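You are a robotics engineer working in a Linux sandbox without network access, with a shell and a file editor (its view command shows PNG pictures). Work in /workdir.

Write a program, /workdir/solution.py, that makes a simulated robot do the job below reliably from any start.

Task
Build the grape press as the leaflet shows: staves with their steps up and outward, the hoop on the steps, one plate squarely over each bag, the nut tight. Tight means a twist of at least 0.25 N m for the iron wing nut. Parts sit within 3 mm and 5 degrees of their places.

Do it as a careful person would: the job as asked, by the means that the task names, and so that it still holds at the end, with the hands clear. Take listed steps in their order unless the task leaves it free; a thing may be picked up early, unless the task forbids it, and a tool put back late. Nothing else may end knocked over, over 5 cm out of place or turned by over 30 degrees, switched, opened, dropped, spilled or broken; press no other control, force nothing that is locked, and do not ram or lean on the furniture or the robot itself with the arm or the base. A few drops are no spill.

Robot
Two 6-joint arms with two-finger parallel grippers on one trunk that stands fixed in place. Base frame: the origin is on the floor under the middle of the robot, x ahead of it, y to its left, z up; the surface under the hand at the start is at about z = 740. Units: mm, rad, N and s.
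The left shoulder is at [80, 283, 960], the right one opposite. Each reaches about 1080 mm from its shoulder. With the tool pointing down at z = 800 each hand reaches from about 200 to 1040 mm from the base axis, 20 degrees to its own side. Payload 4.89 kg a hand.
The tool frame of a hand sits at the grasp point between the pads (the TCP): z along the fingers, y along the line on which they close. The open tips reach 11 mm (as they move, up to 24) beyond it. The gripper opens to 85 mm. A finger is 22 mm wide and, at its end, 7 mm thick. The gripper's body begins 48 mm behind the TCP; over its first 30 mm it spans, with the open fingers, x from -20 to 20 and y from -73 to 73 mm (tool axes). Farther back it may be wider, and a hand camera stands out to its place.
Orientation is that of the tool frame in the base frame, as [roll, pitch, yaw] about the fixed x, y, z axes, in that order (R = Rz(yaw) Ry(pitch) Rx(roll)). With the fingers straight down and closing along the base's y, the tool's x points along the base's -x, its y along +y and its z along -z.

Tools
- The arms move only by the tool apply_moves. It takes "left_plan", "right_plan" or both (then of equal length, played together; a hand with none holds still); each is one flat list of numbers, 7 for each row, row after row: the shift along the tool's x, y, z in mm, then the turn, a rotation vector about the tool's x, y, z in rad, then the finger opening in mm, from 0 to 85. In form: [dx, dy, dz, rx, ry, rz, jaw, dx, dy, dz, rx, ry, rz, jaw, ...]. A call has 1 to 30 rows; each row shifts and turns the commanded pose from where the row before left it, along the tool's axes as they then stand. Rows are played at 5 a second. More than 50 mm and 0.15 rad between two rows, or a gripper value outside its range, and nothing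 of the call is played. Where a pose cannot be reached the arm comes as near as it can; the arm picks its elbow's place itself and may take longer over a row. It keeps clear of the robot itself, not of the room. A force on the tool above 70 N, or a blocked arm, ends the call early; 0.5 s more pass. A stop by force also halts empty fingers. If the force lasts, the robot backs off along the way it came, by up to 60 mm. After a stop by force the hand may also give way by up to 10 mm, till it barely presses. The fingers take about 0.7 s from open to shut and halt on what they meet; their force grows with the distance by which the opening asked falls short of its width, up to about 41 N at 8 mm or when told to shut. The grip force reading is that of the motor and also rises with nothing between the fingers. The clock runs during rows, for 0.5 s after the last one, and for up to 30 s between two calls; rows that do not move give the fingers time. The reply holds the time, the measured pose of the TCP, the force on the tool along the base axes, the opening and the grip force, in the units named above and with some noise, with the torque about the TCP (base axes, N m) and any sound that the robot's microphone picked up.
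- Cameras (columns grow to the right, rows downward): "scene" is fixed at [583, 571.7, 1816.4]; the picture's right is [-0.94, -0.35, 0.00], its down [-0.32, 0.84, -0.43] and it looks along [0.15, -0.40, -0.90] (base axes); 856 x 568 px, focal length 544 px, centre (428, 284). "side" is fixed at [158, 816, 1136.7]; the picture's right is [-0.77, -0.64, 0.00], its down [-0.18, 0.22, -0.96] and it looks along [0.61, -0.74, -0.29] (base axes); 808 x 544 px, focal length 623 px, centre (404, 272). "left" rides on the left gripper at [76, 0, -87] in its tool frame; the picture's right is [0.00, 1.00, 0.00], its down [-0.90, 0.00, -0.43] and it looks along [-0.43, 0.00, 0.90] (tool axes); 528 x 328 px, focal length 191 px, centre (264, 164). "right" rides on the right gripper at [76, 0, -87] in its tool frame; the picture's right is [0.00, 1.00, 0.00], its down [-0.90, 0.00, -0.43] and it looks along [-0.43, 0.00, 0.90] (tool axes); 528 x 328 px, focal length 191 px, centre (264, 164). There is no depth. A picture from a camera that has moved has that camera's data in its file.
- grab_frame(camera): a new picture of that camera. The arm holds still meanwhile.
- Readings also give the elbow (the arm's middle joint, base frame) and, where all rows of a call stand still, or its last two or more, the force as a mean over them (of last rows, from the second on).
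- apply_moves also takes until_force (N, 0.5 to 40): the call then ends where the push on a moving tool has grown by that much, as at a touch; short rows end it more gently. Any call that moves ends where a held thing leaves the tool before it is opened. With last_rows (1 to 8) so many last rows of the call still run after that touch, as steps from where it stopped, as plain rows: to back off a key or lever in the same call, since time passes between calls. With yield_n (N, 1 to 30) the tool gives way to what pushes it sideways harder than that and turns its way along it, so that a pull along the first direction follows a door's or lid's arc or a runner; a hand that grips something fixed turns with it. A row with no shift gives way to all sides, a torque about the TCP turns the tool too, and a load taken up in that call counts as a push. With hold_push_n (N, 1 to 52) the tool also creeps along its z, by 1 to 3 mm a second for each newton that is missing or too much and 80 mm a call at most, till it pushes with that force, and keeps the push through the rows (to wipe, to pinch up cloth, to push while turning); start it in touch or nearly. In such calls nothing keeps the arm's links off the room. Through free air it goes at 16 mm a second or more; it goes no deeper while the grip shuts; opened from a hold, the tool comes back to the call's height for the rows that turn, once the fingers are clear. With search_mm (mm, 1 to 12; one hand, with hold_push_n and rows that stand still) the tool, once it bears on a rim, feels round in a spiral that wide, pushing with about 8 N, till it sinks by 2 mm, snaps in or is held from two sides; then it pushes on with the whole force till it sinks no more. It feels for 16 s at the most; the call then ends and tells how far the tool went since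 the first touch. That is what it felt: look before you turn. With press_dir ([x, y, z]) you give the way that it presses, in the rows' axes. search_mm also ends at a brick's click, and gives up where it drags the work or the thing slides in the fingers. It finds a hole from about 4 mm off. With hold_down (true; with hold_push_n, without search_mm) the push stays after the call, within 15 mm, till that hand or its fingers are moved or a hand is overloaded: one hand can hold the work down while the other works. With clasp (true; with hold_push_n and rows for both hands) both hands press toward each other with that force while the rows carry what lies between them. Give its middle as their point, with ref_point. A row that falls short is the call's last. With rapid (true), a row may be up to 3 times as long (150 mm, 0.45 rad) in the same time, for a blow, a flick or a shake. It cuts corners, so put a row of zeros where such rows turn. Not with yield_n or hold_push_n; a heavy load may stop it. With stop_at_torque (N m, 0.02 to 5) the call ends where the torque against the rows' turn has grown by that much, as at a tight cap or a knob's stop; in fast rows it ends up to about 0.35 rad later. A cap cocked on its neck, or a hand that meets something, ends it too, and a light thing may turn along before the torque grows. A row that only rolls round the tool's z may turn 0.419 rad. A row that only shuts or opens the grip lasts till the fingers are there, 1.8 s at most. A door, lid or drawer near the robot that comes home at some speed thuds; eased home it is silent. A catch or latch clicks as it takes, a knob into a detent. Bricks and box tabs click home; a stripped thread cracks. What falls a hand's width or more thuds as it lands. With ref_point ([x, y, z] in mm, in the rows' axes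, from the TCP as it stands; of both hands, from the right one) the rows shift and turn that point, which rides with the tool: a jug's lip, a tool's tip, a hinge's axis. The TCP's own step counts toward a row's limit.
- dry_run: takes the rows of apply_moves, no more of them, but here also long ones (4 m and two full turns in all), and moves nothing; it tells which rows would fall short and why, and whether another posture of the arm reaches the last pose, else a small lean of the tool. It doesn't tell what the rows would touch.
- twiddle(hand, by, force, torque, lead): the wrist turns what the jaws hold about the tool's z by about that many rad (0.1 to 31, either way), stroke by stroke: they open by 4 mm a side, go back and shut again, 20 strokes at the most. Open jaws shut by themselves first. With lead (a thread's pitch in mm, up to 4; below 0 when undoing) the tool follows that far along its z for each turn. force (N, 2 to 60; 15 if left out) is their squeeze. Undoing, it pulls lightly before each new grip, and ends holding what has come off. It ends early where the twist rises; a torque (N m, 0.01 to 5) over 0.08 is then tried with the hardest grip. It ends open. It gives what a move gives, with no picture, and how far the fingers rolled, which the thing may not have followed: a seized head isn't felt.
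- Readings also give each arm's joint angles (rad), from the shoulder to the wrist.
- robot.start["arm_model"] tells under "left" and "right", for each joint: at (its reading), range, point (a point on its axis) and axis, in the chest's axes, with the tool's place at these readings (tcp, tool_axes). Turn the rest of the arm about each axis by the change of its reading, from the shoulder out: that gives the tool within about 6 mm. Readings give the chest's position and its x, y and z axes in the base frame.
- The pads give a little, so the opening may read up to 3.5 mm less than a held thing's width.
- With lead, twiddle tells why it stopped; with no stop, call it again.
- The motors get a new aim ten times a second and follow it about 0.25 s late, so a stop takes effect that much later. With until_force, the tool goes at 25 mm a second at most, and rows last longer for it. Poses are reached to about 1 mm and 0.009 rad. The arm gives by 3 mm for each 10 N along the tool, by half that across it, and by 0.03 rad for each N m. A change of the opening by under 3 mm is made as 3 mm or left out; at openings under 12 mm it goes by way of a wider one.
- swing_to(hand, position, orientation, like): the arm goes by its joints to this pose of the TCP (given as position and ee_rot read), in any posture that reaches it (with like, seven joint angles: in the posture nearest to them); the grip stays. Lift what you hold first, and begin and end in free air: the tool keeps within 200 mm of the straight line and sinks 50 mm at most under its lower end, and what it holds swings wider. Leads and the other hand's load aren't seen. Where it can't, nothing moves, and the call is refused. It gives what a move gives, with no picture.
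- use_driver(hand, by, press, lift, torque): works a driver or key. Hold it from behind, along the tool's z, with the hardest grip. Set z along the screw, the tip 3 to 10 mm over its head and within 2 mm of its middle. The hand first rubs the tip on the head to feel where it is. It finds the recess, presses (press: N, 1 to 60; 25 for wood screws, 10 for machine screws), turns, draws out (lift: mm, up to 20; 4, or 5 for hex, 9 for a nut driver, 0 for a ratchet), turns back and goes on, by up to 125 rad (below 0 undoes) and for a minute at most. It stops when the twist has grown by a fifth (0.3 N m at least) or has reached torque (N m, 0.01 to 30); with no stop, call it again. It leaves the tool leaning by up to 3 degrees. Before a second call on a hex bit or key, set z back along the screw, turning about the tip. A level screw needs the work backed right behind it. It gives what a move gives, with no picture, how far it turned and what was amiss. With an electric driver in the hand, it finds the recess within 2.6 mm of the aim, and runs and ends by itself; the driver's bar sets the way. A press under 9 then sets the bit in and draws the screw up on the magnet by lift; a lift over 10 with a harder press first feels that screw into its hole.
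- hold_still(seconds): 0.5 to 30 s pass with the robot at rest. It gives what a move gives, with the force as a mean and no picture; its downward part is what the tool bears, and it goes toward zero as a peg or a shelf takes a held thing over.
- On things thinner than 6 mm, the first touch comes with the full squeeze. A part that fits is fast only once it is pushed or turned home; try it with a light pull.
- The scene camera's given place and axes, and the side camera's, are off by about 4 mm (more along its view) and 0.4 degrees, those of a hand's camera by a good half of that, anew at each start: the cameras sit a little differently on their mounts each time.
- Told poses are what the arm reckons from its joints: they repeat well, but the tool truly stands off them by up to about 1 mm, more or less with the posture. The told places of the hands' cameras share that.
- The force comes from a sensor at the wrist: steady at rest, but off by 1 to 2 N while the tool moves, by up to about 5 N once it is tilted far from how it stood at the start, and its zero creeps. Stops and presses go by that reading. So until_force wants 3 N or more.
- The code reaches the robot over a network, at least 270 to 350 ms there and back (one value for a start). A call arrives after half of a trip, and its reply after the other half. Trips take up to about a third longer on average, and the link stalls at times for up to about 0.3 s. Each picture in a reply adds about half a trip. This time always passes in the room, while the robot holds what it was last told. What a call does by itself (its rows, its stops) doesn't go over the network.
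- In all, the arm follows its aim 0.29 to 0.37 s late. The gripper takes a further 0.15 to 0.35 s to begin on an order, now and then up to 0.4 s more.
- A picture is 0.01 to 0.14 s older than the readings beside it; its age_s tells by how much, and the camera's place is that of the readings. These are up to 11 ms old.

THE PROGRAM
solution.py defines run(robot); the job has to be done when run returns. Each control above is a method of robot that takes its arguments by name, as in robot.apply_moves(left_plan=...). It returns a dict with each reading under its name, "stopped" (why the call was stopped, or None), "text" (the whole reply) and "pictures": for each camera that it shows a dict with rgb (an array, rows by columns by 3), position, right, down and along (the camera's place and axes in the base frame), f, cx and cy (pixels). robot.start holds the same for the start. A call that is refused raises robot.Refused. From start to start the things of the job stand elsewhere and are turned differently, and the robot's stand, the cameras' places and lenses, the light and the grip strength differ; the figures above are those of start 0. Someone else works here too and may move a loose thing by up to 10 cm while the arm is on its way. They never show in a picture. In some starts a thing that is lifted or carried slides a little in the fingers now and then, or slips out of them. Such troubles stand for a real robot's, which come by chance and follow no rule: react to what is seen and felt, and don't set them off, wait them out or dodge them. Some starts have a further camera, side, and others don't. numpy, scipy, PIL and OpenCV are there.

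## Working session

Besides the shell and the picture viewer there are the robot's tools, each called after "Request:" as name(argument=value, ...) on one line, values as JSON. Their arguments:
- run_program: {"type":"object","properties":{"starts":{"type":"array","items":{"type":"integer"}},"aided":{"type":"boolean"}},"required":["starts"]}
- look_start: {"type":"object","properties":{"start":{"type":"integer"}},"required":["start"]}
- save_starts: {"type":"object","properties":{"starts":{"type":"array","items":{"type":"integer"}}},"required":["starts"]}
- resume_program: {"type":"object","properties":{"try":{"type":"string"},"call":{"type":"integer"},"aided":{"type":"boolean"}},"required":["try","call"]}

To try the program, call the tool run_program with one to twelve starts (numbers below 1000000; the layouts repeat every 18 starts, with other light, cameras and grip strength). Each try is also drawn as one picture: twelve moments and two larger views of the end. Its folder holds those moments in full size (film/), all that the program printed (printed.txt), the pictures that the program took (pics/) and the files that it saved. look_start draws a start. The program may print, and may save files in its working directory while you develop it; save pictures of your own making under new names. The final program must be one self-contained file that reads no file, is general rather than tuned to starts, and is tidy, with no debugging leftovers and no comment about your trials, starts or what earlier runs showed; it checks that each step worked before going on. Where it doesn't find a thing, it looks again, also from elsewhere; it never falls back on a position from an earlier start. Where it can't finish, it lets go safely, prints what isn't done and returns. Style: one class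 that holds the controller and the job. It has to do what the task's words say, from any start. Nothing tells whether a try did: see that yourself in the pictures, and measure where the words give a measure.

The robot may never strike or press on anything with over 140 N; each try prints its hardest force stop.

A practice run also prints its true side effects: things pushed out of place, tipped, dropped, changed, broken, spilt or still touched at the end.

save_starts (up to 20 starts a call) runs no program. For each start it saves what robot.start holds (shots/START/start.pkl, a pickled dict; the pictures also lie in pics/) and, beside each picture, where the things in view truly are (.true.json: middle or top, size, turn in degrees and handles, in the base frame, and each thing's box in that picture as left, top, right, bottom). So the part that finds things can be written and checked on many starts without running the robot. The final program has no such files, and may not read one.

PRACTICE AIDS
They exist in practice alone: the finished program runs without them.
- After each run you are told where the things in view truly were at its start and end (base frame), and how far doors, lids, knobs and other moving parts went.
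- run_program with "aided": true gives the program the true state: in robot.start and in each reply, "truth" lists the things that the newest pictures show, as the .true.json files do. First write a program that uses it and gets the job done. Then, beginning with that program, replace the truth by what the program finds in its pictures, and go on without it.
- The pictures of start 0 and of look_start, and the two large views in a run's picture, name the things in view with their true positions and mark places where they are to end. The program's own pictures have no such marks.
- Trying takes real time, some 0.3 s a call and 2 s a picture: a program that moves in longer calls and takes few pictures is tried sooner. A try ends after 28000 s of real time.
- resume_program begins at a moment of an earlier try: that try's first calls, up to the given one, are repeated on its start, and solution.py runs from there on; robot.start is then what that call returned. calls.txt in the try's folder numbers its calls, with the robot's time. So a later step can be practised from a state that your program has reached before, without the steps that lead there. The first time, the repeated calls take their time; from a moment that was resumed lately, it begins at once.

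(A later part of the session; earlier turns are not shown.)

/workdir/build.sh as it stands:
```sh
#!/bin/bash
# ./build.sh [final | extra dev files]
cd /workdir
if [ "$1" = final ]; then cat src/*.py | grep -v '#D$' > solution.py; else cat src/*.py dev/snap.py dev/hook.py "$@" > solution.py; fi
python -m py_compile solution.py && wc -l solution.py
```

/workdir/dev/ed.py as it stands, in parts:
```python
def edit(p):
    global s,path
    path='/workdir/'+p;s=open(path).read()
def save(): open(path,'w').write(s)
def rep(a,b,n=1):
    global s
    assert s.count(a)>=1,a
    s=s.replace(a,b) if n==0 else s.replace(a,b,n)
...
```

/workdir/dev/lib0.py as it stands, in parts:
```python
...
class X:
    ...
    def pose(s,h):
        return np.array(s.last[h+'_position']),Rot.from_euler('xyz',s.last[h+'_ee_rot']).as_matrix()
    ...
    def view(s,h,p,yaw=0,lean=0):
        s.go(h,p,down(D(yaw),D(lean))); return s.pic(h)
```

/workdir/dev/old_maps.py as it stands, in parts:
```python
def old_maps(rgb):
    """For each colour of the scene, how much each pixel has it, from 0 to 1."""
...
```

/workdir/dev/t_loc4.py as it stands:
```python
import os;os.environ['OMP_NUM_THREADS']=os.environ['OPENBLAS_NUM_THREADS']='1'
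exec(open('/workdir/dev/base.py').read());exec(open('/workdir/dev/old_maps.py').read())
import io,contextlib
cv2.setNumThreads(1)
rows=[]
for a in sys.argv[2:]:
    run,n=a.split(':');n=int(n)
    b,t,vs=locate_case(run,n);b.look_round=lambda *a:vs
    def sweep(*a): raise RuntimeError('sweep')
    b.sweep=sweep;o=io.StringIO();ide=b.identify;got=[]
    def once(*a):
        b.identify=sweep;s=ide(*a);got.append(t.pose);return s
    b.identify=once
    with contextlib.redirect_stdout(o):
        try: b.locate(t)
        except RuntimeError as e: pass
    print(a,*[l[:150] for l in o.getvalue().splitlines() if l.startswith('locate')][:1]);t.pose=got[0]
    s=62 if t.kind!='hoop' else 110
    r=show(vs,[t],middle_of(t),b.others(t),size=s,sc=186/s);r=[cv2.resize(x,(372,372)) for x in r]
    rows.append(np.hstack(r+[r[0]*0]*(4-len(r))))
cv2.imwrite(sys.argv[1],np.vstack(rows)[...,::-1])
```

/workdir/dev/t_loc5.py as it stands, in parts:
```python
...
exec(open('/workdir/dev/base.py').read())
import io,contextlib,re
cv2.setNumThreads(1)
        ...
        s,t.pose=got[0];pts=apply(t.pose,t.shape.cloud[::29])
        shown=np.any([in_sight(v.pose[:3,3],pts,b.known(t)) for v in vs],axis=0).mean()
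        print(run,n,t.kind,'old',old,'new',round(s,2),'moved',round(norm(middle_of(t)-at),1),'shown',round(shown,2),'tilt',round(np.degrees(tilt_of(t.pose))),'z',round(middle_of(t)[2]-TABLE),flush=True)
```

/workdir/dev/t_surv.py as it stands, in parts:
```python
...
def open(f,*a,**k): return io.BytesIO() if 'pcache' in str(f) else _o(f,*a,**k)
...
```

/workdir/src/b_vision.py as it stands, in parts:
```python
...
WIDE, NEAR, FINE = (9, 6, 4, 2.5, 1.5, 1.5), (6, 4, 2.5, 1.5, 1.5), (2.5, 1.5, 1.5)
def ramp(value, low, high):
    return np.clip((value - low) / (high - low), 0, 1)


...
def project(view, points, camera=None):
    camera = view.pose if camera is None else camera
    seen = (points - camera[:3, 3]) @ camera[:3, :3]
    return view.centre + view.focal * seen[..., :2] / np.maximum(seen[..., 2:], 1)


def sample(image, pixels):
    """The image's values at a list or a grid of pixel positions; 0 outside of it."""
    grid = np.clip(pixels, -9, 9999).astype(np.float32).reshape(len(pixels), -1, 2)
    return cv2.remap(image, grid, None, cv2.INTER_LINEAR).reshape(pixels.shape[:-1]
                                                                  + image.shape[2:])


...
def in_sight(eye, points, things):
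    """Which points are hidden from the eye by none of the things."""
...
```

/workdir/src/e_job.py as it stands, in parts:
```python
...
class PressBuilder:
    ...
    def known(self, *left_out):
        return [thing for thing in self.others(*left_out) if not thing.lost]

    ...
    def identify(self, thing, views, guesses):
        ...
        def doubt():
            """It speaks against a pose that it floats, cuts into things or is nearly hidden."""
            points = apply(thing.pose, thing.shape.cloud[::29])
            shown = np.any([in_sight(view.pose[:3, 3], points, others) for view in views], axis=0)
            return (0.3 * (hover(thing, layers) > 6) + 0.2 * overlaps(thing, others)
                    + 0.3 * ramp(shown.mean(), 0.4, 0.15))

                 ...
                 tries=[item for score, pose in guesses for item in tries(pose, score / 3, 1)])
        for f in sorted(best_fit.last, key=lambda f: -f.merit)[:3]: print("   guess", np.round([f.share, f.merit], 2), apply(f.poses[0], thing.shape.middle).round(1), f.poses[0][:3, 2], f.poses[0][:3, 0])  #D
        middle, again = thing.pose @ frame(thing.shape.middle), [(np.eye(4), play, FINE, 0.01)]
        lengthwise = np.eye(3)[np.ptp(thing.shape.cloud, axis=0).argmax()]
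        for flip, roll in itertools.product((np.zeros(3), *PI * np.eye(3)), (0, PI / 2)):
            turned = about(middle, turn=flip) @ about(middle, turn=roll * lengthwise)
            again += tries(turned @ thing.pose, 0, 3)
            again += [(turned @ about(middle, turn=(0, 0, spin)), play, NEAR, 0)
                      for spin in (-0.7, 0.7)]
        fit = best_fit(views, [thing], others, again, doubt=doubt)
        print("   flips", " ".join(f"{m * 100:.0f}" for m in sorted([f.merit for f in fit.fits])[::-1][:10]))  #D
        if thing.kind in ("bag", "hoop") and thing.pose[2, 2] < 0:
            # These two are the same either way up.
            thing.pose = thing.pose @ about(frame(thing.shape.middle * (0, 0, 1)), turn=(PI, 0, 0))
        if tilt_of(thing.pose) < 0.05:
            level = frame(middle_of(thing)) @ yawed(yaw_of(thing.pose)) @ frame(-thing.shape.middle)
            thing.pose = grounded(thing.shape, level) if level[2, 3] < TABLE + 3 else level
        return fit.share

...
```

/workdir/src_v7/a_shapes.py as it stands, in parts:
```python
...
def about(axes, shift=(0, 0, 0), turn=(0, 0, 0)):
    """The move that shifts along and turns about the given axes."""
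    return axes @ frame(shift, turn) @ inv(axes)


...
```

```bash
cd /workdir && python - <<'EOF'
exec(open('/workdir/dev/ed.py').read())
edit('src/e_job.py')
rep('''            shown = np.any([in_sight(view.pose[:3, 3], points, others) for view in views], axis=0)
''','''            shown = sum(np.mean(in_sight(view.pose[:3, 3], points, others)
                                * sample(view.free, project(view, points))) for view in views)
''')
rep('0.3 * ramp(shown.mean(), 0.4, 0.15))','0.3 * ramp(shown, 1, 0.5))')
save()
edit('dev/t_loc5.py')
rep("shown=np.any([in_sight(v.pose[:3,3],pts,b.known(t)) for v in vs],axis=0).mean()","shown=sum(np.mean(in_sight(v.pose[:3,3],pts,b.known(t))*sample(v.free,project(v,pts))) for v in vs)")
rep("import io,","exec(open('/workdir/dev/old_maps.py').read())\nif os.environ.get('OLD'): colour_maps=old_maps\nimport io,")
save()
EOF
(python dev/t_loc5.py 028_start12:438,458,466 029_start15:115,161 029_start1:58,228 029_start11:326,442 029_start17:736 > /tmp/a.txt 2>&1 & (OLD=1 python dev/t_loc5.py 029_start14:266;  python dev/t_loc5.py 029_start14:266,123 ; python dev/t_loc4.py dev/o_a.png 029_start14:266 028_start16:306) > /tmp/b.txt 2>&1; wait); cat /tmp/a.txt /tmp/b.txt | cut -c1-160
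```

```text
028_start12 438 nut old 0.23 new 0.22 moved 1.8 shown 4.0 tilt 21 z 158
028_start12 458 nut old 0.0 new 0.36 moved 681.1 shown 2.44 tilt 103 z 157
028_start12 466 nut old 0.23 new 0.23 moved 3.9 shown 3.58 tilt 101 z 152
029_start15 115 stave old 0.85 new 0.84 moved 0.4 shown 3.37 tilt 0 z 55
029_start15 161 stave old 0.93 new 0.93 moved 0.0 shown 3.37 tilt 0 z 55
029_start1 58 bag old 0.83 new 0.83 moved 0.0 shown 3.32 tilt 0 z 70
029_start1 228 stave old 0.96 new 0.96 moved 0.0 shown 3.37 tilt 0 z 56
029_start11 326 stave old 0.93 new 0.93 moved 0.0 shown 3.56 tilt 14 z 61
029_start11 442 stave old 0.95 new 0.95 moved 0.0 shown 3.94 tilt 107 z 14
029_start17 736 plate old 0.44 new 0.67 moved 1.6 shown 1.21 tilt 4 z 79
029_start14 266 stave old 0.76 new 0.76 moved 0.0 shown 3.35 tilt 90 z 29
029_start14 123 stave old 0.79 new 0.79 moved 0.0 shown 3.23 tilt 37 z 62
029_start14 266 stave old 0.76 new 0.57 moved 29.0 shown 3.24 tilt 90 z 29
029_start14:266 locate stave 0.57 [743.31 223.82 769.  ] [-0.98  0.21 -0.  ] [-0. -0.  1.] spot [815.83 205.89 777.3 ] hover -0.8
028_start16:306 locate hoop 0.14 [645.6    3.52 866.08] [-0.15  0.    0.99] [-0.99 -0.03 -0.15] spot [634.17  14.45 849.53] hover -35.6
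```

View /workdir/dev/o_a.png

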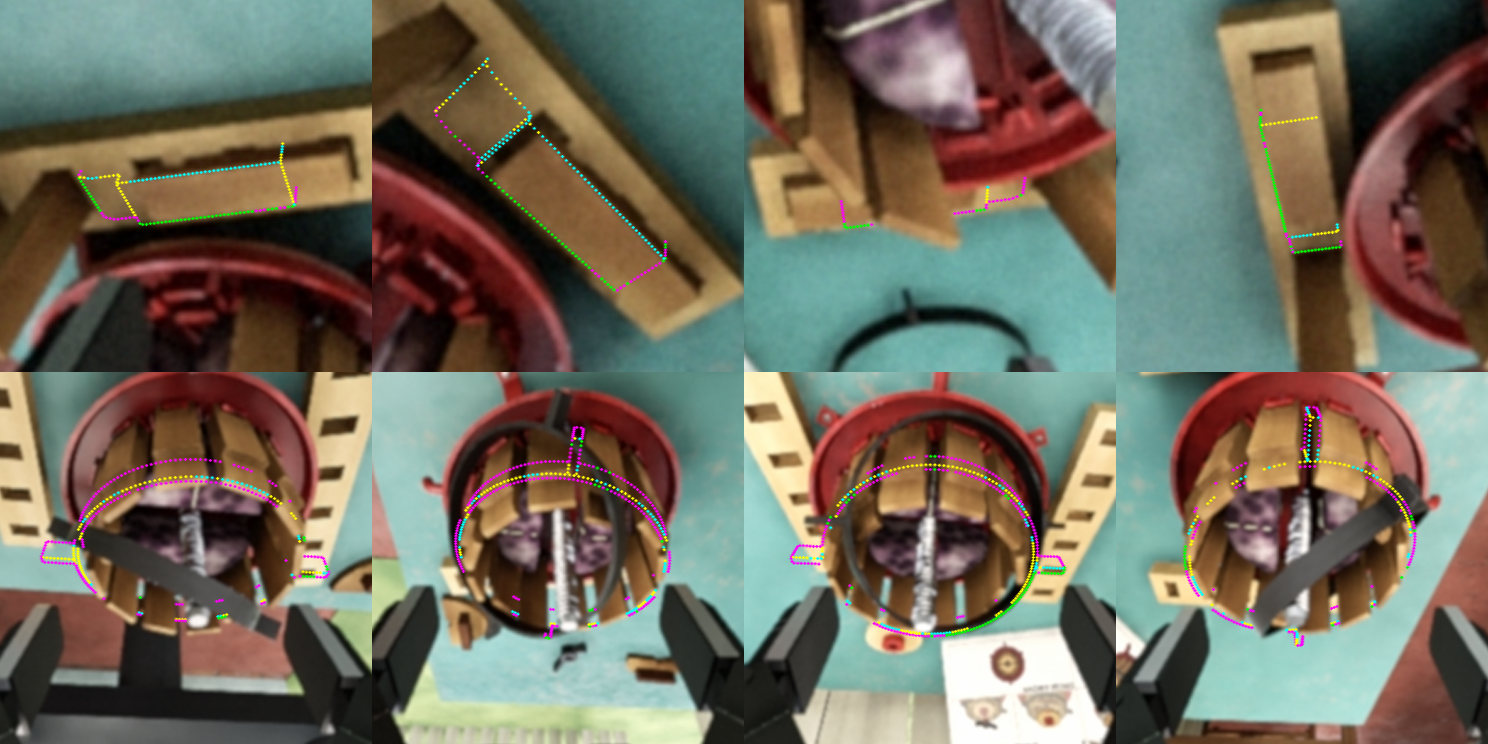

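```bash
cd /workdir && python - <<'EOF'
exec(open('/workdir/dev/ed.py').read())
edit('src/e_job.py')
rep('''                      for spin in (-0.7, 0.7)]
''','''                      for spin in (-0.7, 0.7)]
            again += [(about(middle, slide * lengthwise) @ turned, play, NEAR, 0)
                      for slide in (-27, -13, 13, 27)]
''')
save()
EOF
(timeout 570 python dev/t_loc5.py 029_start14:266,403 025_start0 026_start2 027_start37 028_start7 > /tmp/a.txt 2>&1 & timeout 570 python dev/t_loc5.py 028_start10 028_start3 > /tmp/b.txt 2>&1; wait); cat /tmp/a.txt /tmp/b.txt | awk '{d=$7-$5; if ($9>1.5 || d>0.06 || d<-0.06 || $2==266 || $3=="skip") print; else n++} END{print n, "unchanged"}' | cut -c1-120
```

```text
029_start14 266 stave old 0.76 new 0.78 moved 1.0 shown 2.67 tilt 90 z 29
025_start0 15 skip KeyError('rgb')
025_start0 40 skip UnboundLocalError("cannot access local variable 'b' where it
025_start0 64 skip UnboundLocalError("cannot access local variable 'b' where it
025_start0 98 skip KeyError('rgb')
025_start0 120 skip KeyError('rgb')
025_start0 142 skip KeyError('rgb')
025_start0 165 skip KeyError('rgb')
025_start0 188 skip KeyError('rgb')
025_start0 211 skip KeyError('rgb')
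025_start0 234 skip KeyError('rgb')
025_start0 258 skip KeyError('rgb')
025_start0 282 skip KeyError('rgb')
025_start0 306 skip KeyError('rgb')
026_start2 18 skip KeyError('rgb')
026_start2 45 skip UnboundLocalError("cannot access local variable 'b' where it
026_start2 72 skip UnboundLocalError("cannot access local variable 'b' where it
026_start2 97 skip UnboundLocalError("cannot access local variable 'b' where it
027_start37 133 stave old 0.45 new 0.83 moved 53.8 shown 3.21 tilt 36 z 61
027_start37 159 stave old 0.66 new 0.87 moved 82.4 shown 2.67 tilt 37 z 61
027_start37 177 stave old 0.61 new 0.83 moved 0.3 shown 3.05 tilt 36 z 61
028_start7 125 stave old 0.88 new 0.91 moved 16.2 shown 2.85 tilt 34 z 56
028_start10 75 bag old 0.5 new 0.77 moved 6.9 shown 4.0 tilt 89 z 21
028_start10 87 bag old 0.52 new 0.76 moved 8.1 shown 4.0 tilt 89 z 20
028_start10 99 bag old 0.54 new 0.78 moved 5.3 shown 4.0 tilt 88 z 20
028_start10 110 bag old 0.56 new 0.73 moved 7.1 shown 3.0 tilt 90 z 20
028_start10 126 bag old 0.56 new 0.81 moved 6.8 shown 4.0 tilt 90 z 20
028_start10 136 bag old 0.51 new 0.78 moved 6.1 shown 4.0 tilt 89 z 21
028_start10 153 bag old 0.59 new 0.79 moved 9.1 shown 4.0 tilt 89 z 20
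028_start10 164 bag old 0.54 new 0.77 moved 7.6 shown 3.0 tilt 88 z 20
028_start10 175 bag old 0.53 new 0.74 moved 6.7 shown 3.0 tilt 88 z 21
028_start10 186 bag old 0.59 new 0.74 moved 5.7 shown 3.0 tilt 86 z 21
028_start10 344 bag old 0.72 new 0.78 moved 0.1 shown 4.0 tilt 89 z 21
028_start10 691 plate old 0.42 new 0.45 moved 35.1 shown 1.4 tilt 30 z 73
028_start10 720 plate old 0.41 new 0.41 moved 4.4 shown 1.57 tilt 92 z 82
028_start10 731 plate old 0.48 new 0.69 moved 34.4 shown 1.43 tilt 171 z 58
028_start10 758 plate old 0.46 new 0.65 moved 18.4 shown 2.02 tilt 179 z 55
028_start3 533 block old 0.42 new 0.91 moved 21.1 shown 3.73 tilt 0 z 35
028_start3 561 block old 0.42 new 0.32 moved 32.8 shown 1.33 tilt 153 z 30
028_start3 570 block old 0.47 new 0.89 moved 20.4 shown 3.99 tilt 0 z 35
028_start3 598 block old 0.48 new 0.4 moved 20.9 shown 2.26 tilt 145 z 33
31 unchanged
```

```bash
cd /workdir && ./build.sh final && python dev/lint.py && awk 'length>100' solution.py | wc -l && diff dev/solution_033.py solution.py; cp solution.py dev/solution_035.py; rm -rf src_v8; cp -r src src_v8
```

```text
1993 solution.py
undefined set()
unused {'run', '__init__', '_'}
unread fields set()
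0
270c270,273
<     """For each colour of the scene, how much each pixel has it, from 0 to 1."""
---
>     """For each colour of the scene, how much each pixel has it, from 0 to 1.
> 
>     Lightness is reckoned from that of the table, whatever the exposure.
>     """
273a277,281
>     table = ramp(red, -0.1, -0.22) * ramp(np.abs(blue), 0.3, 0.2)
>     lit = light[(table > 0.9) & (light > 4)]
>     light -= np.median(lit) if len(lit) > 2000 else 4.9
>     # Where the picture is overexposed, cream is pale wood, and pure white may be.
>     bleached = ramp(np.exp(logs[..., :2].min(axis=2)), 240, 258) * ramp(blue, 0.06, -0.06)
279c287,288
<     iron = np.maximum(ramp(light, 4.45, 4.1), ramp(dip, 0.15, 0.45)) * ramp(red, 0.32, 0.14)
---
>     dark = ramp(light, -0.45, -0.8) * ramp(red, -0.4, -0.2)
>     iron = np.maximum(dark, ramp(dip, 0.15, 0.45)) * ramp(red, 0.32, 0.14)
281c290
<         "table": ramp(red, -0.1, -0.22) * ramp(np.abs(blue), 0.3, 0.2) * (1 - iron),
---
>         "table": table * (1 - iron),
283,284c292,293
<         "wood": hues(-88, -42) * ramp(chroma, 0.14, 0.28),
<         "bar": hues(-46, -16) * ramp(chroma, 0.2, 0.35) * ramp(light, 4.9, 4.6),
---
>         "wood": np.maximum(hues(-88, -42) * ramp(chroma, 0.14, 0.28), bleached),
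>         "bar": hues(-46, -16) * ramp(chroma, 0.2, 0.35) * ramp(light, 0, -0.3),
287c296
<         "white": ramp(light, 4.7, 5.0) * ramp(chroma, 0.2, 0.12),
---
>         "white": ramp(light, -0.35, -0.05) * ramp(chroma, 0.2, 0.12),
1465c1474,1479
<             return 0.3 * (hover(thing, layers) > 6) + 0.2 * overlaps(thing, others)
---
>             """It speaks against a pose that it floats, cuts into things or is nearly hidden."""
>             points = apply(thing.pose, thing.shape.cloud[::29])
>             shown = sum(np.mean(in_sight(view.pose[:3, 3], points, others)
>                                 * sample(view.free, project(view, points))) for view in views)
>             return (0.3 * (hover(thing, layers) > 6) + 0.2 * overlaps(thing, others)
>                     + 0.3 * ramp(shown, 1, 0.5))
1486a1501,1502
>             again += [(about(middle, slide * lengthwise) @ turned, play, NEAR, 0)
>                       for slide in (-27, -13, 13, 27)]
1509c1525,1526
<             return np.where(self.beyond_table(points) < 150, layers[0][map_cells(points)], 0)
---
>             in_reach = (self.beyond_table(points) < 150) & (norm(points[..., :2], axis=-1) < 1150)
>             return np.where(in_reach, layers[0][map_cells(points)], 0)
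1511,1512c1528,1529
<         expected, last_seen = thing.pose, middle_of(thing)
<         for attempt, turn in enumerate(np.arange(4) * 0.6 + self.chance.uniform(-0.4, 0.4)):
---
>         expected, last_seen, sweeping = thing.pose, middle_of(thing), False
>         for turn in np.arange(4) * 0.6 + self.chance.uniform(-0.4, 0.4):
1514c1531
<             if attempt % 2:
---
>             if sweeping:
1536a1554
>             sweeping = share <= 0.5 and not sweeping
```

Request:
run_program(starts=[2016,2079,2082,2038,2037,2000,2080,2014,2071,2054,2095,2024])

```text
start 2016: the program ran to its end; ended at 1186 s after 504 calls; force stops 0; side effects: none; picture: runs/040_start2016/film.png
truly, at the start (base frame, mm): stave middle [689.0, 220.0, 796.0], turned 165.0 degrees; stave middle [733.0, 208.0, 796.0], turned 165.0 degrees; stave middle [778.0, 196.0, 796.0], turned 165.0 degrees; stave middle [822.0, 183.0, 796.0], turned 165.0 degrees; stave middle [867.0, 171.0, 796.0], turned 165.0 degrees; stave middle [911.0, 159.0, 796.0], turned 165.0 degrees; stave middle [650.0, -191.0, 796.0], turned -154.0 degrees; stave middle [691.0, -170.0, 796.0], turned -154.0 degrees; stave middle [732.0, -150.0, 796.0], turned -154.0 degrees; stave middle [774.0, -129.0, 796.0], turned -154.0 degrees; stave middle [815.0, -109.0, 796.0], turned -154.0 degrees; stave middle [856.0, -88.0, 796.0], turned -154.0 degrees; iron hoop middle [768.0, 419.0, 748.0], turned -21.0 degrees; grape bag middle [587.0, 307.0, 765.0], turned 79.0 degrees; half plate middle [878.0, -325.0, 759.0], turned -21.0 degrees; grape bag middle [656.0, -400.0, 765.0], turned -96.0 degrees
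truly, at the end (base frame, mm): stave middle [731.0, 73.0, 835.0], turned 105.0 degrees; stave middle [697.0, 53.0, 835.0], turned 135.0 degrees; stave middle [804.0, 53.0, 835.0], turned 44.0 degrees; stave middle [770.0, 73.0, 835.0], turned 74.0 degrees; stave middle [677.0, -19.0, 835.0], turned -166.0 degrees; stave middle [677.0, 19.0, 835.0], turned 165.0 degrees; stave middle [769.0, -74.0, 835.0], turned -75.0 degrees; stave middle [730.0, -74.0, 835.0], turned -105.0 degrees; stave middle [696.0, -54.0, 835.0], turned -135.0 degrees; stave middle [824.0, -20.0, 835.0], turned -15.0 degrees; stave middle [824.0, 19.0, 835.0], turned 15.0 degrees; stave middle [804.0, -54.0, 835.0], turned -45.0 degrees; iron hoop middle [752.0, -1.0, 872.0], turned -90.0 degrees; grape bag middle [711.0, -1.0, 810.0], turned 89.0 degrees; half plate middle [784.0, 0.0, 854.0], turned -90.0 degrees; grape bag middle [790.0, 0.0, 810.0], turned -90.0 degrees
The press is built and the nut is tight.

start 2079: the program ran to its end; ended at 1198 s after 482 calls; force stops 0; side effects: none; picture: runs/040_start2079/film.png
truly, at the start (base frame, mm): stave middle [610.0, 124.0, 796.0], turned -174.0 degrees; stave middle [655.0, 129.0, 796.0], turned -174.0 degrees; stave middle [701.0, 133.0, 796.0], turned -174.0 degrees; stave middle [747.0, 138.0, 796.0], turned -174.0 degrees; stave middle [793.0, 143.0, 796.0], turned -174.0 degrees; stave middle [838.0, 148.0, 796.0], turned -174.0 degrees; stave middle [546.0, -248.0, 796.0], turned -178.0 degrees; stave middle [592.0, -246.0, 796.0], turned -178.0 degrees; stave middle [638.0, -245.0, 796.0], turned -178.0 degrees; stave middle [684.0, -243.0, 796.0], turned -178.0 degrees; stave middle [730.0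, -242.0, 796.0], turned -178.0 degrees; stave middle [776.0, -240.0, 796.0], turned -178.0 degrees; iron hoop middle [806.0, 309.0, 748.0], turned -162.0 degrees; grape bag middle [593.0, 259.0, 765.0], turned 32.0 degrees; half plate middle [663.0, -399.0, 759.0], turned -108.0 degrees; grape bag middle [562.0, -378.0, 765.0], turned -87.0 degrees
truly, at the end (base frame, mm): stave middle [680.0, -27.0, 835.0], turned 105.0 degrees; stave middle [626.0, -120.0, 835.0], turned -165.0 degrees; stave middle [626.0, -81.0, 835.0], turned 165.0 degrees; stave middle [720.0, -27.0, 835.0], turned 75.0 degrees; stave middle [754.0, -47.0, 835.0], turned 45.0 degrees; stave middle [646.0, -46.0, 835.0], turned 135.0 degrees; stave middle [680.0, -174.0, 835.0], turned -105.0 degrees; stave middle [646.0, -154.0, 835.0], turned -135.0 degrees; stave middle [774.0, -81.0, 835.0], turned 15.0 degrees; stave middle [754.0, -154.0, 835.0], turned -45.0 degrees; stave middle [720.0, -174.0, 835.0], turned -75.0 degrees; stave middle [774.0, -120.0, 835.0], turned -15.0 degrees; iron hoop middle [700.0, -100.0, 871.0], turned 90.0 degrees; grape bag middle [660.0, -101.0, 810.0], turned 90.0 degrees; half plate middle [734.0, -101.0, 854.0], turned -90.0 degrees; grape bag middle [741.0, -99.0, 810.0], turned -90.0 degrees
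The press is built and the nut is tight.

start 2082: the program ran to its end; ended at 1264 s after 500 calls; force stops 0; side effects: none; picture: runs/040_start2082/film.png
truly, at the start (base frame, mm): stave middle [586.0, 172.0, 796.0], turned 167.0 degrees; stave middle [631.0, 161.0, 796.0], turned 167.0 degrees; stave middle [676.0, 151.0, 796.0], turned 167.0 degrees; stave middle [720.0, 140.0, 796.0], turned 167.0 degrees; stave middle [765.0, 129.0, 796.0], turned 167.0 degrees; stave middle [810.0, 119.0, 796.0], turned 167.0 degrees; stave middle [543.0, -157.0, 796.0], turned 176.0 degrees; stave middle [589.0, -160.0, 796.0], turned 176.0 degrees; stave middle [635.0, -163.0, 796.0], turned 176.0 degrees; stave middle [681.0, -166.0, 796.0], turned 176.0 degrees; stave middle [726.0, -169.0, 796.0], turned 176.0 degrees; stave middle [772.0, -172.0, 796.0], turned 176.0 degrees; iron hoop middle [747.0, 466.0, 748.0], turned -180.0 degrees; grape bag middle [655.0, 284.0, 765.0], turned -7.0 degrees; half plate middle [653.0, -316.0, 759.0], turned -86.0 degrees; grape bag middle [635.0, -496.0, 765.0], turned 7.0 degrees
truly, at the end (base frame, mm): stave middle [680.0, 73.0, 835.0], turned 105.0 degrees; stave middle [627.0, -20.0, 835.0], turned -165.0 degrees; stave middle [627.0, 19.0, 835.0], turned 165.0 degrees; stave middle [774.0, 19.0, 835.0], turned 15.0 degrees; stave middle [754.0, 54.0, 835.0], turned 45.0 degrees; stave middle [720.0, 74.0, 835.0], turned 75.0 degrees; stave middle [681.0, -74.0, 835.0], turned -105.0 degrees; stave middle [646.0, -54.0, 835.0], turned -135.0 degrees; stave middle [646.0, 54.0, 835.0], turned 135.0 degrees; stave middle [720.0, -74.0, 835.0], turned -75.0 degrees; stave middle [754.0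, -54.0, 835.0], turned -45.0 degrees; stave middle [774.0, -20.0, 835.0], turned -15.0 degrees; iron hoop middle [701.0, 0.0, 871.0], turned 90.0 degrees; grape bag middle [661.0, 0.0, 810.0], turned 89.0 degrees; half plate middle [667.0, 0.0, 854.0], turned 90.0 degrees; grape bag middle [741.0, 1.0, 810.0], turned -90.0 degrees
The press is built and the nut is tight.

start 2038: the program ran to its end; ended at 1292 s after 512 calls; force stops 0; side effects: none; picture: runs/040_start2038/film.png
truly, at the start (base frame, mm): stave middle [623.0, 171.0, 796.0], turned -180.0 degrees; stave middle [669.0, 171.0, 796.0], turned -180.0 degrees; stave middle [715.0, 171.0, 796.0], turned -180.0 degrees; stave middle [761.0, 172.0, 796.0], turned -180.0 degrees; stave middle [807.0, 172.0, 796.0], turned -180.0 degrees; stave middle [853.0, 172.0, 796.0], turned -180.0 degrees; stave middle [601.0, -156.0, 796.0], turned -177.0 degrees; stave middle [647.0, -154.0, 796.0], turned -177.0 degrees; stave middle [693.0, -152.0, 796.0], turned -177.0 degrees; stave middle [739.0, -150.0, 796.0], turned -177.0 degrees; stave middle [785.0, -148.0, 796.0], turned -177.0 degrees; stave middle [831.0, -146.0, 796.0], turned -177.0 degrees; iron hoop middle [758.0, 358.0, 748.0], turned -67.0 degrees; grape bag middle [562.0, 364.0, 765.0], turned 48.0 degrees; half plate middle [665.0, -325.0, 759.0], turned -87.0 degrees; grape bag middle [572.0, -304.0, 765.0], turned -85.0 degrees
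truly, at the end (base frame, mm): stave middle [720.0, 73.0, 835.0], turned 75.0 degrees; stave middle [626.0, -20.0, 835.0], turned -165.0 degrees; stave middle [626.0, 19.0, 835.0], turned 165.0 degrees; stave middle [754.0, 54.0, 835.0], turned 45.0 degrees; stave middle [774.0, 19.0, 835.0], turned 15.0 degrees; stave middle [681.0, 73.0, 835.0], turned 105.0 degrees; stave middle [681.0, -74.0, 835.0], turned -106.0 degrees; stave middle [646.0, -54.0, 835.0], turned -135.0 degrees; stave middle [646.0, 54.0, 835.0], turned 135.0 degrees; stave middle [720.0, -74.0, 835.0], turned -75.0 degrees; stave middle [754.0, -54.0, 835.0], turned -45.0 degrees; stave middle [774.0, -20.0, 835.0], turned -15.0 degrees; iron hoop middle [700.0, 0.0, 871.0], turned -90.0 degrees; grape bag middle [660.0, 0.0, 810.0], turned 89.0 degrees; half plate middle [666.0, 1.0, 854.0], turned 90.0 degrees; grape bag middle [741.0, 0.0, 810.0], turned -90.0 degrees
Trying again, as the fingers met something on the way to the hoop.
The press is built and the nut is tight.

start 2037: the program ran to its end; ended at 1261 s after 510 calls; force stops 0; side effects: none; picture: runs/040_start2037/film.png
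truly, at the start (base frame, mm): stave middle [595.0, 258.0, 796.0], turned 158.0 degrees; stave middle [637.0, 241.0, 796.0], turned 158.0 degrees; stave middle [680.0, 223.0, 796.0], turned 158.0 degrees; stave middle [722.0, 206.0, 796.0], turned 158.0 degrees; stave middle [765.0, 188.0, 796.0], turned 158.0 degrees; stave middle [807.0, 171.0, 796.0], turned 158.0 degrees; stave middle [559.0, -71.0, 796.0], turned -174.0 degrees; stave middle [605.0, -67.0, 796.0], turned -174.0 degrees; stave middle [650.0, -62.0, 796.0], turned -174.0 degrees; stave middle [696.0, -57.0, 796.0], turned -174.0 degrees; stave middle [742.0, -52.0, 796.0], turned -174.0 degrees; stave middle [788.0, -47.0, 796.0], turned -174.0 degrees; iron hoop middle [693.0, 446.0, 748.0], turned -63.0 degrees; grape bag middle [508.0, 456.0, 765.0], turned -85.0 degrees; half plate middle [622.0, -262.0, 759.0], turned -96.0 degrees; grape bag middle [499.0, -249.0, 765.0], turned -93.0 degrees
truly, at the end (base frame, mm): stave middle [670.0, 173.0, 835.0], turned 75.0 degrees; stave middle [630.0, 174.0, 835.0], turned 105.0 degrees; stave middle [596.0, 46.0, 835.0], turned -135.0 degrees; stave middle [724.0, 80.0, 835.0], turned -15.0 degrees; stave middle [724.0, 119.0, 835.0], turned 15.0 degrees; stave middle [704.0, 154.0, 835.0], turned 45.0 degrees; stave middle [631.0, 26.0, 835.0], turned -105.0 degrees; stave middle [576.0, 80.0, 835.0], turned -165.0 degrees; stave middle [576.0, 120.0, 835.0], turned 165.0 degrees; stave middle [670.0, 27.0, 835.0], turned -75.0 degrees; stave middle [704.0, 46.0, 835.0], turned -45.0 degrees; stave middle [596.0, 154.0, 835.0], turned 135.0 degrees; iron hoop middle [650.0, 101.0, 872.0], turned -91.0 degrees; grape bag middle [690.0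, 100.0, 810.0], turned -90.0 degrees; half plate middle [615.0, 100.0, 854.0], turned 90.0 degrees; grape bag middle [610.0, 100.0, 810.0], turned 90.0 degrees
The press is built and the nut is tight.

start 2000: the program ran to its end; ended at 1230 s after 505 calls; force stops 0; side effects: none; picture: runs/040_start2000/film.png
truly, at the start (base frame, mm): stave middle [554.0, 307.0, 796.0], turned 177.0 degrees; stave middle [600.0, 304.0, 796.0], turned 177.0 degrees; stave middle [646.0, 302.0, 796.0], turned 177.0 degrees; stave middle [692.0, 300.0, 796.0], turned 177.0 degrees; stave middle [738.0, 298.0, 796.0], turned 177.0 degrees; stave middle [784.0, 296.0, 796.0], turned 177.0 degrees; stave middle [511.0, -67.0, 796.0], turned -174.0 degrees; stave middle [557.0, -61.0, 796.0], turned -174.0 degrees; stave middle [603.0, -56.0, 796.0], turned -174.0 degrees; stave middle [649.0, -51.0, 796.0], turned -174.0 degrees; stave middle [694.0, -46.0, 796.0], turned -174.0 degrees; stave middle [740.0, -41.0, 796.0], turned -174.0 degrees; iron hoop middle [730.0, 471.0, 748.0], turned 93.0 degrees; grape bag middle [487.0, 131.0, 765.0], turned -92.0 degrees; half plate middle [730.0, -226.0, 759.0], turned -102.0 degrees; grape bag middle [502.0, -236.0, 765.0], turned -78.0 degrees
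truly, at the end (base frame, mm): stave middle [630.0, 174.0, 835.0], turned 105.0 degrees; stave middle [576.0, 80.0, 835.0], turned -165.0 degrees; stave middle [576.0, 120.0, 835.0], turned 165.0 degrees; stave middle [723.0, 120.0, 835.0], turned 15.0 degrees; stave middle [704.0, 154.0, 835.0], turned 45.0 degrees; stave middle [670.0, 174.0, 835.0], turned 75.0 degrees; stave middle [630.0, 26.0, 835.0], turned -106.0 degrees; stave middle [596.0, 46.0, 835.0], turned -136.0 degrees; stave middle [596.0, 154.0, 835.0], turned 135.0 degrees; stave middle [670.0, 26.0, 835.0], turned -75.0 degrees; stave middle [704.0, 46.0, 835.0], turned -45.0 degrees; stave middle [724.0, 81.0, 835.0], turned -15.0 degrees; iron hoop middle [650.0, 100.0, 871.0], turned 90.0 degrees; grape bag middle [610.0, 100.0, 810.0], turned 90.0 degrees; half plate middle [685.0, 100.0, 854.0], turned -90.0 degrees; grape bag middle [690.0, 101.0, 810.0], turned -90.0 degrees
Trying again, as the bag slipped out of the fingers.
The press is built and the nut is tight.

start 2080: the program ran to its end; ended at 1227 s after 503 calls; force stops 0; side effects: none; picture: runs/040_start2080/film.png
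truly, at the start (base frame, mm): stave middle [499.0, 175.0, 796.0], turned -167.0 degrees; stave middle [544.0, 186.0, 796.0], turned -167.0 degrees; stave middle [589.0, 196.0, 796.0], turned -167.0 degrees; stave middle [634.0, 207.0, 796.0], turned -167.0 degrees; stave middle [678.0, 217.0, 796.0], turned -167.0 degrees; stave middle [723.0, 228.0, 796.0], turned -167.0 degrees; stave middle [556.0, -112.0, 796.0], turned -168.0 degrees; stave middle [601.0, -102.0, 796.0], turned -168.0 degrees; stave middle [646.0, -93.0, 796.0], turned -168.0 degrees; stave middle [691.0, -84.0, 796.0], turned -168.0 degrees; stave middle [736.0, -75.0, 796.0], turned -168.0 degrees; stave middle [781.0, -65.0, 796.0], turned -168.0 degrees; iron hoop middle [718.0, 398.0, 748.0], turned -174.0 degrees; grape bag middle [524.0, 365.0, 765.0], turned 72.0 degrees; half plate middle [662.0, -311.0, 759.0], turned 84.0 degrees; grape bag middle [548.0, -237.0, 765.0], turned -113.0 degrees
truly, at the end (base frame, mm): stave middle [630.0, 124.0, 835.0], turned 105.0 degrees; stave middle [576.0, 30.0, 835.0], turned -165.0 degrees; stave middle [577.0, 69.0, 835.0], turned 165.0 degrees; stave middle [670.0, 123.0, 835.0], turned 75.0 degrees; stave middle [724.0, 69.0, 835.0], turned 15.0 degrees; stave middle [704.0, 103.0, 835.0], turned 45.0 degrees; stave middle [631.0, -24.0, 835.0], turned -105.0 degrees; stave middle [596.0, -4.0, 835.0], turned -135.0 degrees; stave middle [596.0, 104.0, 835.0], turned 135.0 degrees; stave middle [670.0, -23.0, 835.0], turned -75.0 degrees; stave middle [704.0, -4.0, 835.0], turned -45.0 degrees; stave middle [724.0, 30.0, 835.0], turned -15.0 degrees; iron hoop middle [650.0, 50.0, 871.0], turned 91.0 degrees; grape bag middle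 [690.0, 50.0, 810.0], turned -90.0 degrees; half plate middle [684.0, 51.0, 854.0], turned -90.0 degrees; grape bag middle [610.0, 51.0, 810.0], turned 90.0 degrees
The press is built and the nut is tight.

start 2014: the program ran to its end; ended at 1198 s after 487 calls; force stops 0; side effects: none; picture: runs/040_start2014/film.png
truly, at the start (base frame, mm): stave middle [575.0, 169.0, 796.0], turned -180.0 degrees; stave middle [621.0, 170.0, 796.0], turned -180.0 degrees; stave middle [667.0, 170.0, 796.0], turned -180.0 degrees; stave middle [713.0, 170.0, 796.0], turned -180.0 degrees; stave middle [759.0, 170.0, 796.0], turned -180.0 degrees; stave middle [805.0, 170.0, 796.0], turned -180.0 degrees; stave middle [540.0, -161.0, 796.0], turned -168.0 degrees; stave middle [585.0, -152.0, 796.0], turned -168.0 degrees; stave middle [630.0, -143.0, 796.0], turned -168.0 degrees; stave middle [675.0, -133.0, 796.0], turned -168.0 degrees; stave middle [720.0, -124.0, 796.0], turned -168.0 degrees; stave middle [765.0, -114.0, 796.0], turned -168.0 degrees; iron hoop middle [703.0, 444.0, 748.0], turned 152.0 degrees; grape bag middle [505.0, 251.0, 765.0], turned -82.0 degrees; half plate middle [537.0, -284.0, 759.0], turned -88.0 degrees; grape bag middle [505.0, -447.0, 765.0], turned -72.0 degrees
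truly, at the end (base frame, mm): stave middle [670.0, 73.0, 835.0], turned 75.0 degrees; stave middle [576.0, -20.0, 835.0], turned -165.0 degrees; stave middle [576.0, 20.0, 835.0], turned 165.0 degrees; stave middle [704.0, 54.0, 835.0], turned 45.0 degrees; stave middle [723.0, 19.0, 835.0], turned 15.0 degrees; stave middle [630.0, 73.0, 835.0], turned 105.0 degrees; stave middle [631.0, -74.0, 835.0], turned -105.0 degrees; stave middle [596.0, -54.0, 835.0], turned -135.0 degrees; stave middle [596.0, 54.0, 835.0], turned 135.0 degrees; stave middle [670.0, -74.0, 835.0], turned -75.0 degrees; stave middle [704.0, -54.0, 835.0], turned -45.0 degrees; stave middle [724.0, -20.0, 835.0], turned -15.0 degrees; iron hoop middle [650.0, 0.0, 871.0], turned 90.0 degrees; grape bag middle [690.0, 1.0, 810.0], turned -90.0 degrees; half plate middle [684.0, 0.0, 854.0], turned -90.0 degrees; grape bag middle [610.0, -1.0, 810.0], turned 90.0 degrees
The press is built and the nut is tight.

start 2071: the program ran to its end; ended at 1358 s after 524 calls; force stops 0; side effects: none; picture: runs/040_start2071/film.png
truly, at the start (base frame, mm): stave middle [765.0, 281.0, 796.0], turned 158.0 degrees; stave middle [808.0, 263.0, 796.0], turned 158.0 degrees; stave middle [851.0, 246.0, 796.0], turned 158.0 degrees; stave middle [893.0, 229.0, 796.0], turned 158.0 degrees; stave middle [936.0, 212.0, 796.0], turned 158.0 degrees; stave middle [979.0, 194.0, 796.0], turned 158.0 degrees; stave middle [642.0, -48.0, 796.0], turned -179.0 degrees; stave middle [688.0, -48.0, 796.0], turned -179.0 degrees; stave middle [734.0, -47.0, 796.0], turned -179.0 degrees; stave middle [780.0, -46.0, 796.0], turned -179.0 degrees; stave middle [826.0, -45.0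, 796.0], turned -179.0 degrees; stave middle [871.0, -44.0, 796.0], turned -179.0 degrees; iron hoop middle [851.0, 476.0, 748.0], turned -111.0 degrees; grape bag middle [668.0, 212.0, 765.0], turned -82.0 degrees; half plate middle [771.0, -223.0, 759.0], turned -89.0 degrees; grape bag middle [641.0, -194.0, 765.0], turned -92.0 degrees
truly, at the end (base frame, mm): stave middle [854.0, 154.0, 835.0], turned 45.0 degrees; stave middle [874.0, 119.0, 835.0], turned 15.0 degrees; stave middle [820.0, 173.0, 835.0], turned 75.0 degrees; stave middle [874.0, 80.0, 835.0], turned -14.0 degrees; stave middle [726.0, 80.0, 835.0], turned -165.0 degrees; stave middle [726.0, 119.0, 835.0], turned 165.0 degrees; stave middle [746.0, 46.0, 835.0], turned -135.0 degrees; stave middle [746.0, 154.0, 835.0], turned 135.0 degrees; stave middle [781.0, 27.0, 835.0], turned -105.0 degrees; stave middle [854.0, 46.0, 835.0], turned -45.0 degrees; stave middle [820.0, 27.0, 835.0], turned -75.0 degrees; stave middle [780.0, 174.0, 835.0], turned 105.0 degrees; iron hoop middle [800.0, 101.0, 871.0], turned -90.0 degrees; grape bag middle [841.0, 100.0, 810.0], turned -90.0 degrees; half plate middle [834.0, 100.0, 854.0], turned -90.0 degrees; grape bag middle [760.0, 100.0, 810.0], turned 90.0 degrees
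Trying again, as the nut is not where it was.
The press is built and the nut is tight.

start 2054: the program ran to its end; ended at 1255 s after 500 calls; force stops 0; side effects: none; picture: runs/040_start2054/film.png
truly, at the start (base frame, mm): stave middle [554.0, 306.0, 796.0], turned 177.0 degrees; stave middle [600.0, 304.0, 796.0], turned 177.0 degrees; stave middle [646.0, 302.0, 796.0], turned 177.0 degrees; stave middle [692.0, 300.0, 796.0], turned 177.0 degrees; stave middle [738.0, 298.0, 796.0], turned 177.0 degrees; stave middle [784.0, 296.0, 796.0], turned 177.0 degrees; stave middle [511.0, -67.0, 796.0], turned -174.0 degrees; stave middle [557.0, -62.0, 796.0], turned -174.0 degrees; stave middle [603.0, -56.0, 796.0], turned -174.0 degrees; stave middle [649.0, -51.0, 796.0], turned -174.0 degrees; stave middle [694.0, -46.0, 796.0], turned -174.0 degrees; stave middle [740.0, -41.0, 796.0], turned -174.0 degrees; iron hoop middle [730.0, 471.0, 748.0], turned 93.0 degrees; grape bag middle [487.0, 131.0, 765.0], turned -92.0 degrees; half plate middle [730.0, -226.0, 759.0], turned -102.0 degrees; grape bag middle [502.0, -236.0, 765.0], turned -78.0 degrees
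truly, at the end (base frame, mm): stave middle [630.0, 174.0, 835.0], turned 105.0 degrees; stave middle [576.0, 80.0, 835.0], turned -165.0 degrees; stave middle [577.0, 119.0, 835.0], turned 165.0 degrees; stave middle [724.0, 119.0, 835.0], turned 15.0 degrees; stave middle [704.0, 153.0, 835.0], turned 45.0 degrees; stave middle [670.0, 174.0, 835.0], turned 75.0 degrees; stave middle [631.0, 26.0, 835.0], turned -105.0 degrees; stave middle [596.0, 46.0, 835.0], turned -136.0 degrees; stave middle [596.0, 154.0, 835.0], turned 135.0 degrees; stave middle [670.0, 26.0, 835.0], turned -75.0 degrees; stave middle [704.0, 46.0, 835.0], turned -45.0 degrees; stave middle [724.0, 80.0, 835.0], turned -15.0 degrees; iron hoop middle [650.0, 100.0, 872.0], turned 90.0 degrees; grape bag middle [611.0, 100.0, 810.0], turned 90.0 degrees; half plate middle [684.0, 100.0, 854.0], turned -90.0 degrees; grape bag middle [690.0, 101.0, 810.0], turned -90.0 degrees
Trying again, as the plate is not where it was.
The press is built and the nut is tight.

start 2095: the program ran to its end; ended at 1248 s after 498 calls; force stops 0; side effects: none; picture: runs/040_start2095/film.png
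truly, at the start (base frame, mm): stave middle [613.0, 229.0, 796.0], turned -180.0 degrees; stave middle [659.0, 229.0, 796.0], turned -180.0 degrees; stave middle [705.0, 229.0, 796.0], turned -180.0 degrees; stave middle [751.0, 229.0, 796.0], turned -180.0 degrees; stave middle [797.0, 229.0, 796.0], turned -180.0 degrees; stave middle [843.0, 229.0, 796.0], turned -180.0 degrees; stave middle [545.0, -102.0, 796.0], turned 179.0 degrees; stave middle [591.0, -103.0, 796.0], turned 179.0 degrees; stave middle [637.0, -103.0, 796.0], turned 179.0 degrees; stave middle [683.0, -104.0, 796.0], turned 179.0 degrees; stave middle [729.0, -104.0, 796.0], turned 179.0 degrees; stave middle [775.0, -105.0, 796.0], turned 179.0 degrees; iron hoop middle [781.0, 427.0, 748.0], turned -67.0 degrees; grape bag middle [572.0, 354.0, 765.0], turned 122.0 degrees; half plate middle [728.0, -227.0, 759.0], turned 107.0 degrees; grape bag middle [599.0, -405.0, 765.0], turned 81.0 degrees
truly, at the end (base frame, mm): stave middle [680.0, 123.0, 835.0], turned 105.0 degrees; stave middle [626.0, 30.0, 835.0], turned -165.0 degrees; stave middle [626.0, 69.0, 835.0], turned 165.0 degrees; stave middle [720.0, 124.0, 835.0], turned 75.0 degrees; stave middle [754.0, 104.0, 835.0], turned 45.0 degrees; stave middle [774.0, 69.0, 835.0], turned 15.0 degrees; stave middle [681.0, -24.0, 835.0], turned -105.0 degrees; stave middle [646.0, -4.0, 835.0], turned -135.0 degrees; stave middle [646.0, 104.0, 835.0], turned 136.0 degrees; stave middle [720.0, -24.0, 835.0], turned -75.0 degrees; stave middle [754.0, -4.0, 835.0], turned -45.0 degrees; stave middle [773.0, 31.0, 835.0], turned -15.0 degrees; iron hoop middle [700.0, 50.0, 871.0], turned -90.0 degrees; grape bag middle [740.0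, 50.0, 810.0], turned -89.0 degrees; half plate middle [666.0, 50.0, 854.0], turned 90.0 degrees; grape bag middle [659.0, 48.0, 810.0], turned 91.0 degrees
The press is built and the nut is tight.

start 2024: the program ran to its end; ended at 1296 s after 518 calls; force stops 0; side effects: none; picture: runs/040_start2024/film.png
truly, at the start (base frame, mm): stave middle [549.0, 194.0, 796.0], turned -178.0 degrees; stave middle [595.0, 196.0, 796.0], turned -178.0 degrees; stave middle [641.0, 198.0, 796.0], turned -178.0 degrees; stave middle [687.0, 200.0, 796.0], turned -178.0 degrees; stave middle [733.0, 201.0, 796.0], turned -178.0 degrees; stave middle [779.0, 203.0, 796.0], turned -178.0 degrees; stave middle [554.0, -161.0, 796.0], turned 174.0 degrees; stave middle [600.0, -166.0, 796.0], turned 174.0 degrees; stave middle [645.0, -171.0, 796.0], turned 174.0 degrees; stave middle [691.0, -176.0, 796.0], turned 174.0 degrees; stave middle [737.0, -181.0, 796.0], turned 174.0 degrees; stave middle [783.0, -187.0, 796.0], turned 174.0 degrees; iron hoop middle [796.0, 397.0, 748.0], turned -124.0 degrees; grape bag middle [579.0, 427.0, 765.0], turned 72.0 degrees; half plate middle [619.0, -303.0, 759.0], turned -83.0 degrees; grape bag middle [650.0, -435.0, 765.0], turned -2.0 degrees
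truly, at the end (base frame, mm): stave middle [680.0, 74.0, 835.0], turned 105.0 degrees; stave middle [626.0, -20.0, 835.0], turned -165.0 degrees; stave middle [626.0, 20.0, 835.0], turned 165.0 degrees; stave middle [720.0, 74.0, 835.0], turned 75.0 degrees; stave middle [754.0, 54.0, 835.0], turned 45.0 degrees; stave middle [774.0, 20.0, 835.0], turned 15.0 degrees; stave middle [680.0, -74.0, 835.0], turned -105.0 degrees; stave middle [646.0, -54.0, 835.0], turned -135.0 degrees; stave middle [646.0, 54.0, 835.0], turned 134.0 degrees; stave middle [720.0, -74.0, 835.0], turned -75.0 degrees; stave middle [754.0, -54.0, 835.0], turned -45.0 degrees; stave middle [774.0, -20.0, 835.0], turned -15.0 degrees; iron hoop middle [701.0, 0.0, 871.0], turned -90.0 degrees; grape bag middle [740.0, -1.0, 810.0], turned -90.0 degrees; half plate middle [733.0, 0.0, 854.0], turned -90.0 degrees; grape bag middle [660.0, 0.0, 810.0], turned 89.0 degrees
Trying again, as the stave slipped out of the fingers.
The press is built and the nut is tight.
```

```bash
cd /workdir && cat > dev/ends.py <<'EOF'
import glob,cv2,numpy as np,os,sys
ims=[]
for d in sorted(glob.glob(f'/workdir/runs/{sys.argv[1]}_start*')):
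    f=sorted(glob.glob(d+'/pics/*.png'),key=lambda f:int(os.path.basename(f).split('_')[0]))[-1]
    im=cv2.resize(cv2.imread(f)[20:260,144:384],None,fx=1.9,fy=1.9,interpolation=cv2.INTER_CUBIC);cv2.putText(im,d.split('start')[-1],(3,18),0,0.7,(0,255,255),2);ims.append(im)
while len(ims)%4: ims.append(ims[0]*0)
cv2.imwrite('/workdir/dev/o_ends.png',np.vstack([np.hstack(ims[i:i+4]) for i in range(0,len(ims),4)]))
EOF
python dev/ends.py 040; ls runs/040_start2038/pics/*.png | xargs -n1 basename | awk -F_ '$1>=290 && $1<=360' | tr '\n' ' '; ls runs/040_start2038
```

```text
296_left.png 300_left.png 309_left.png 316_left.png 319_right.png 321_right.png 323_right.png 326_right.png 329_left.png 336_left.png 338_left.png 340_left.png 342_left.png 346_right.png 348_right.png 350_right.png 352_right.png 356_left.png calls.txt
film
film.png
pics
printed.txt
solution.py
```

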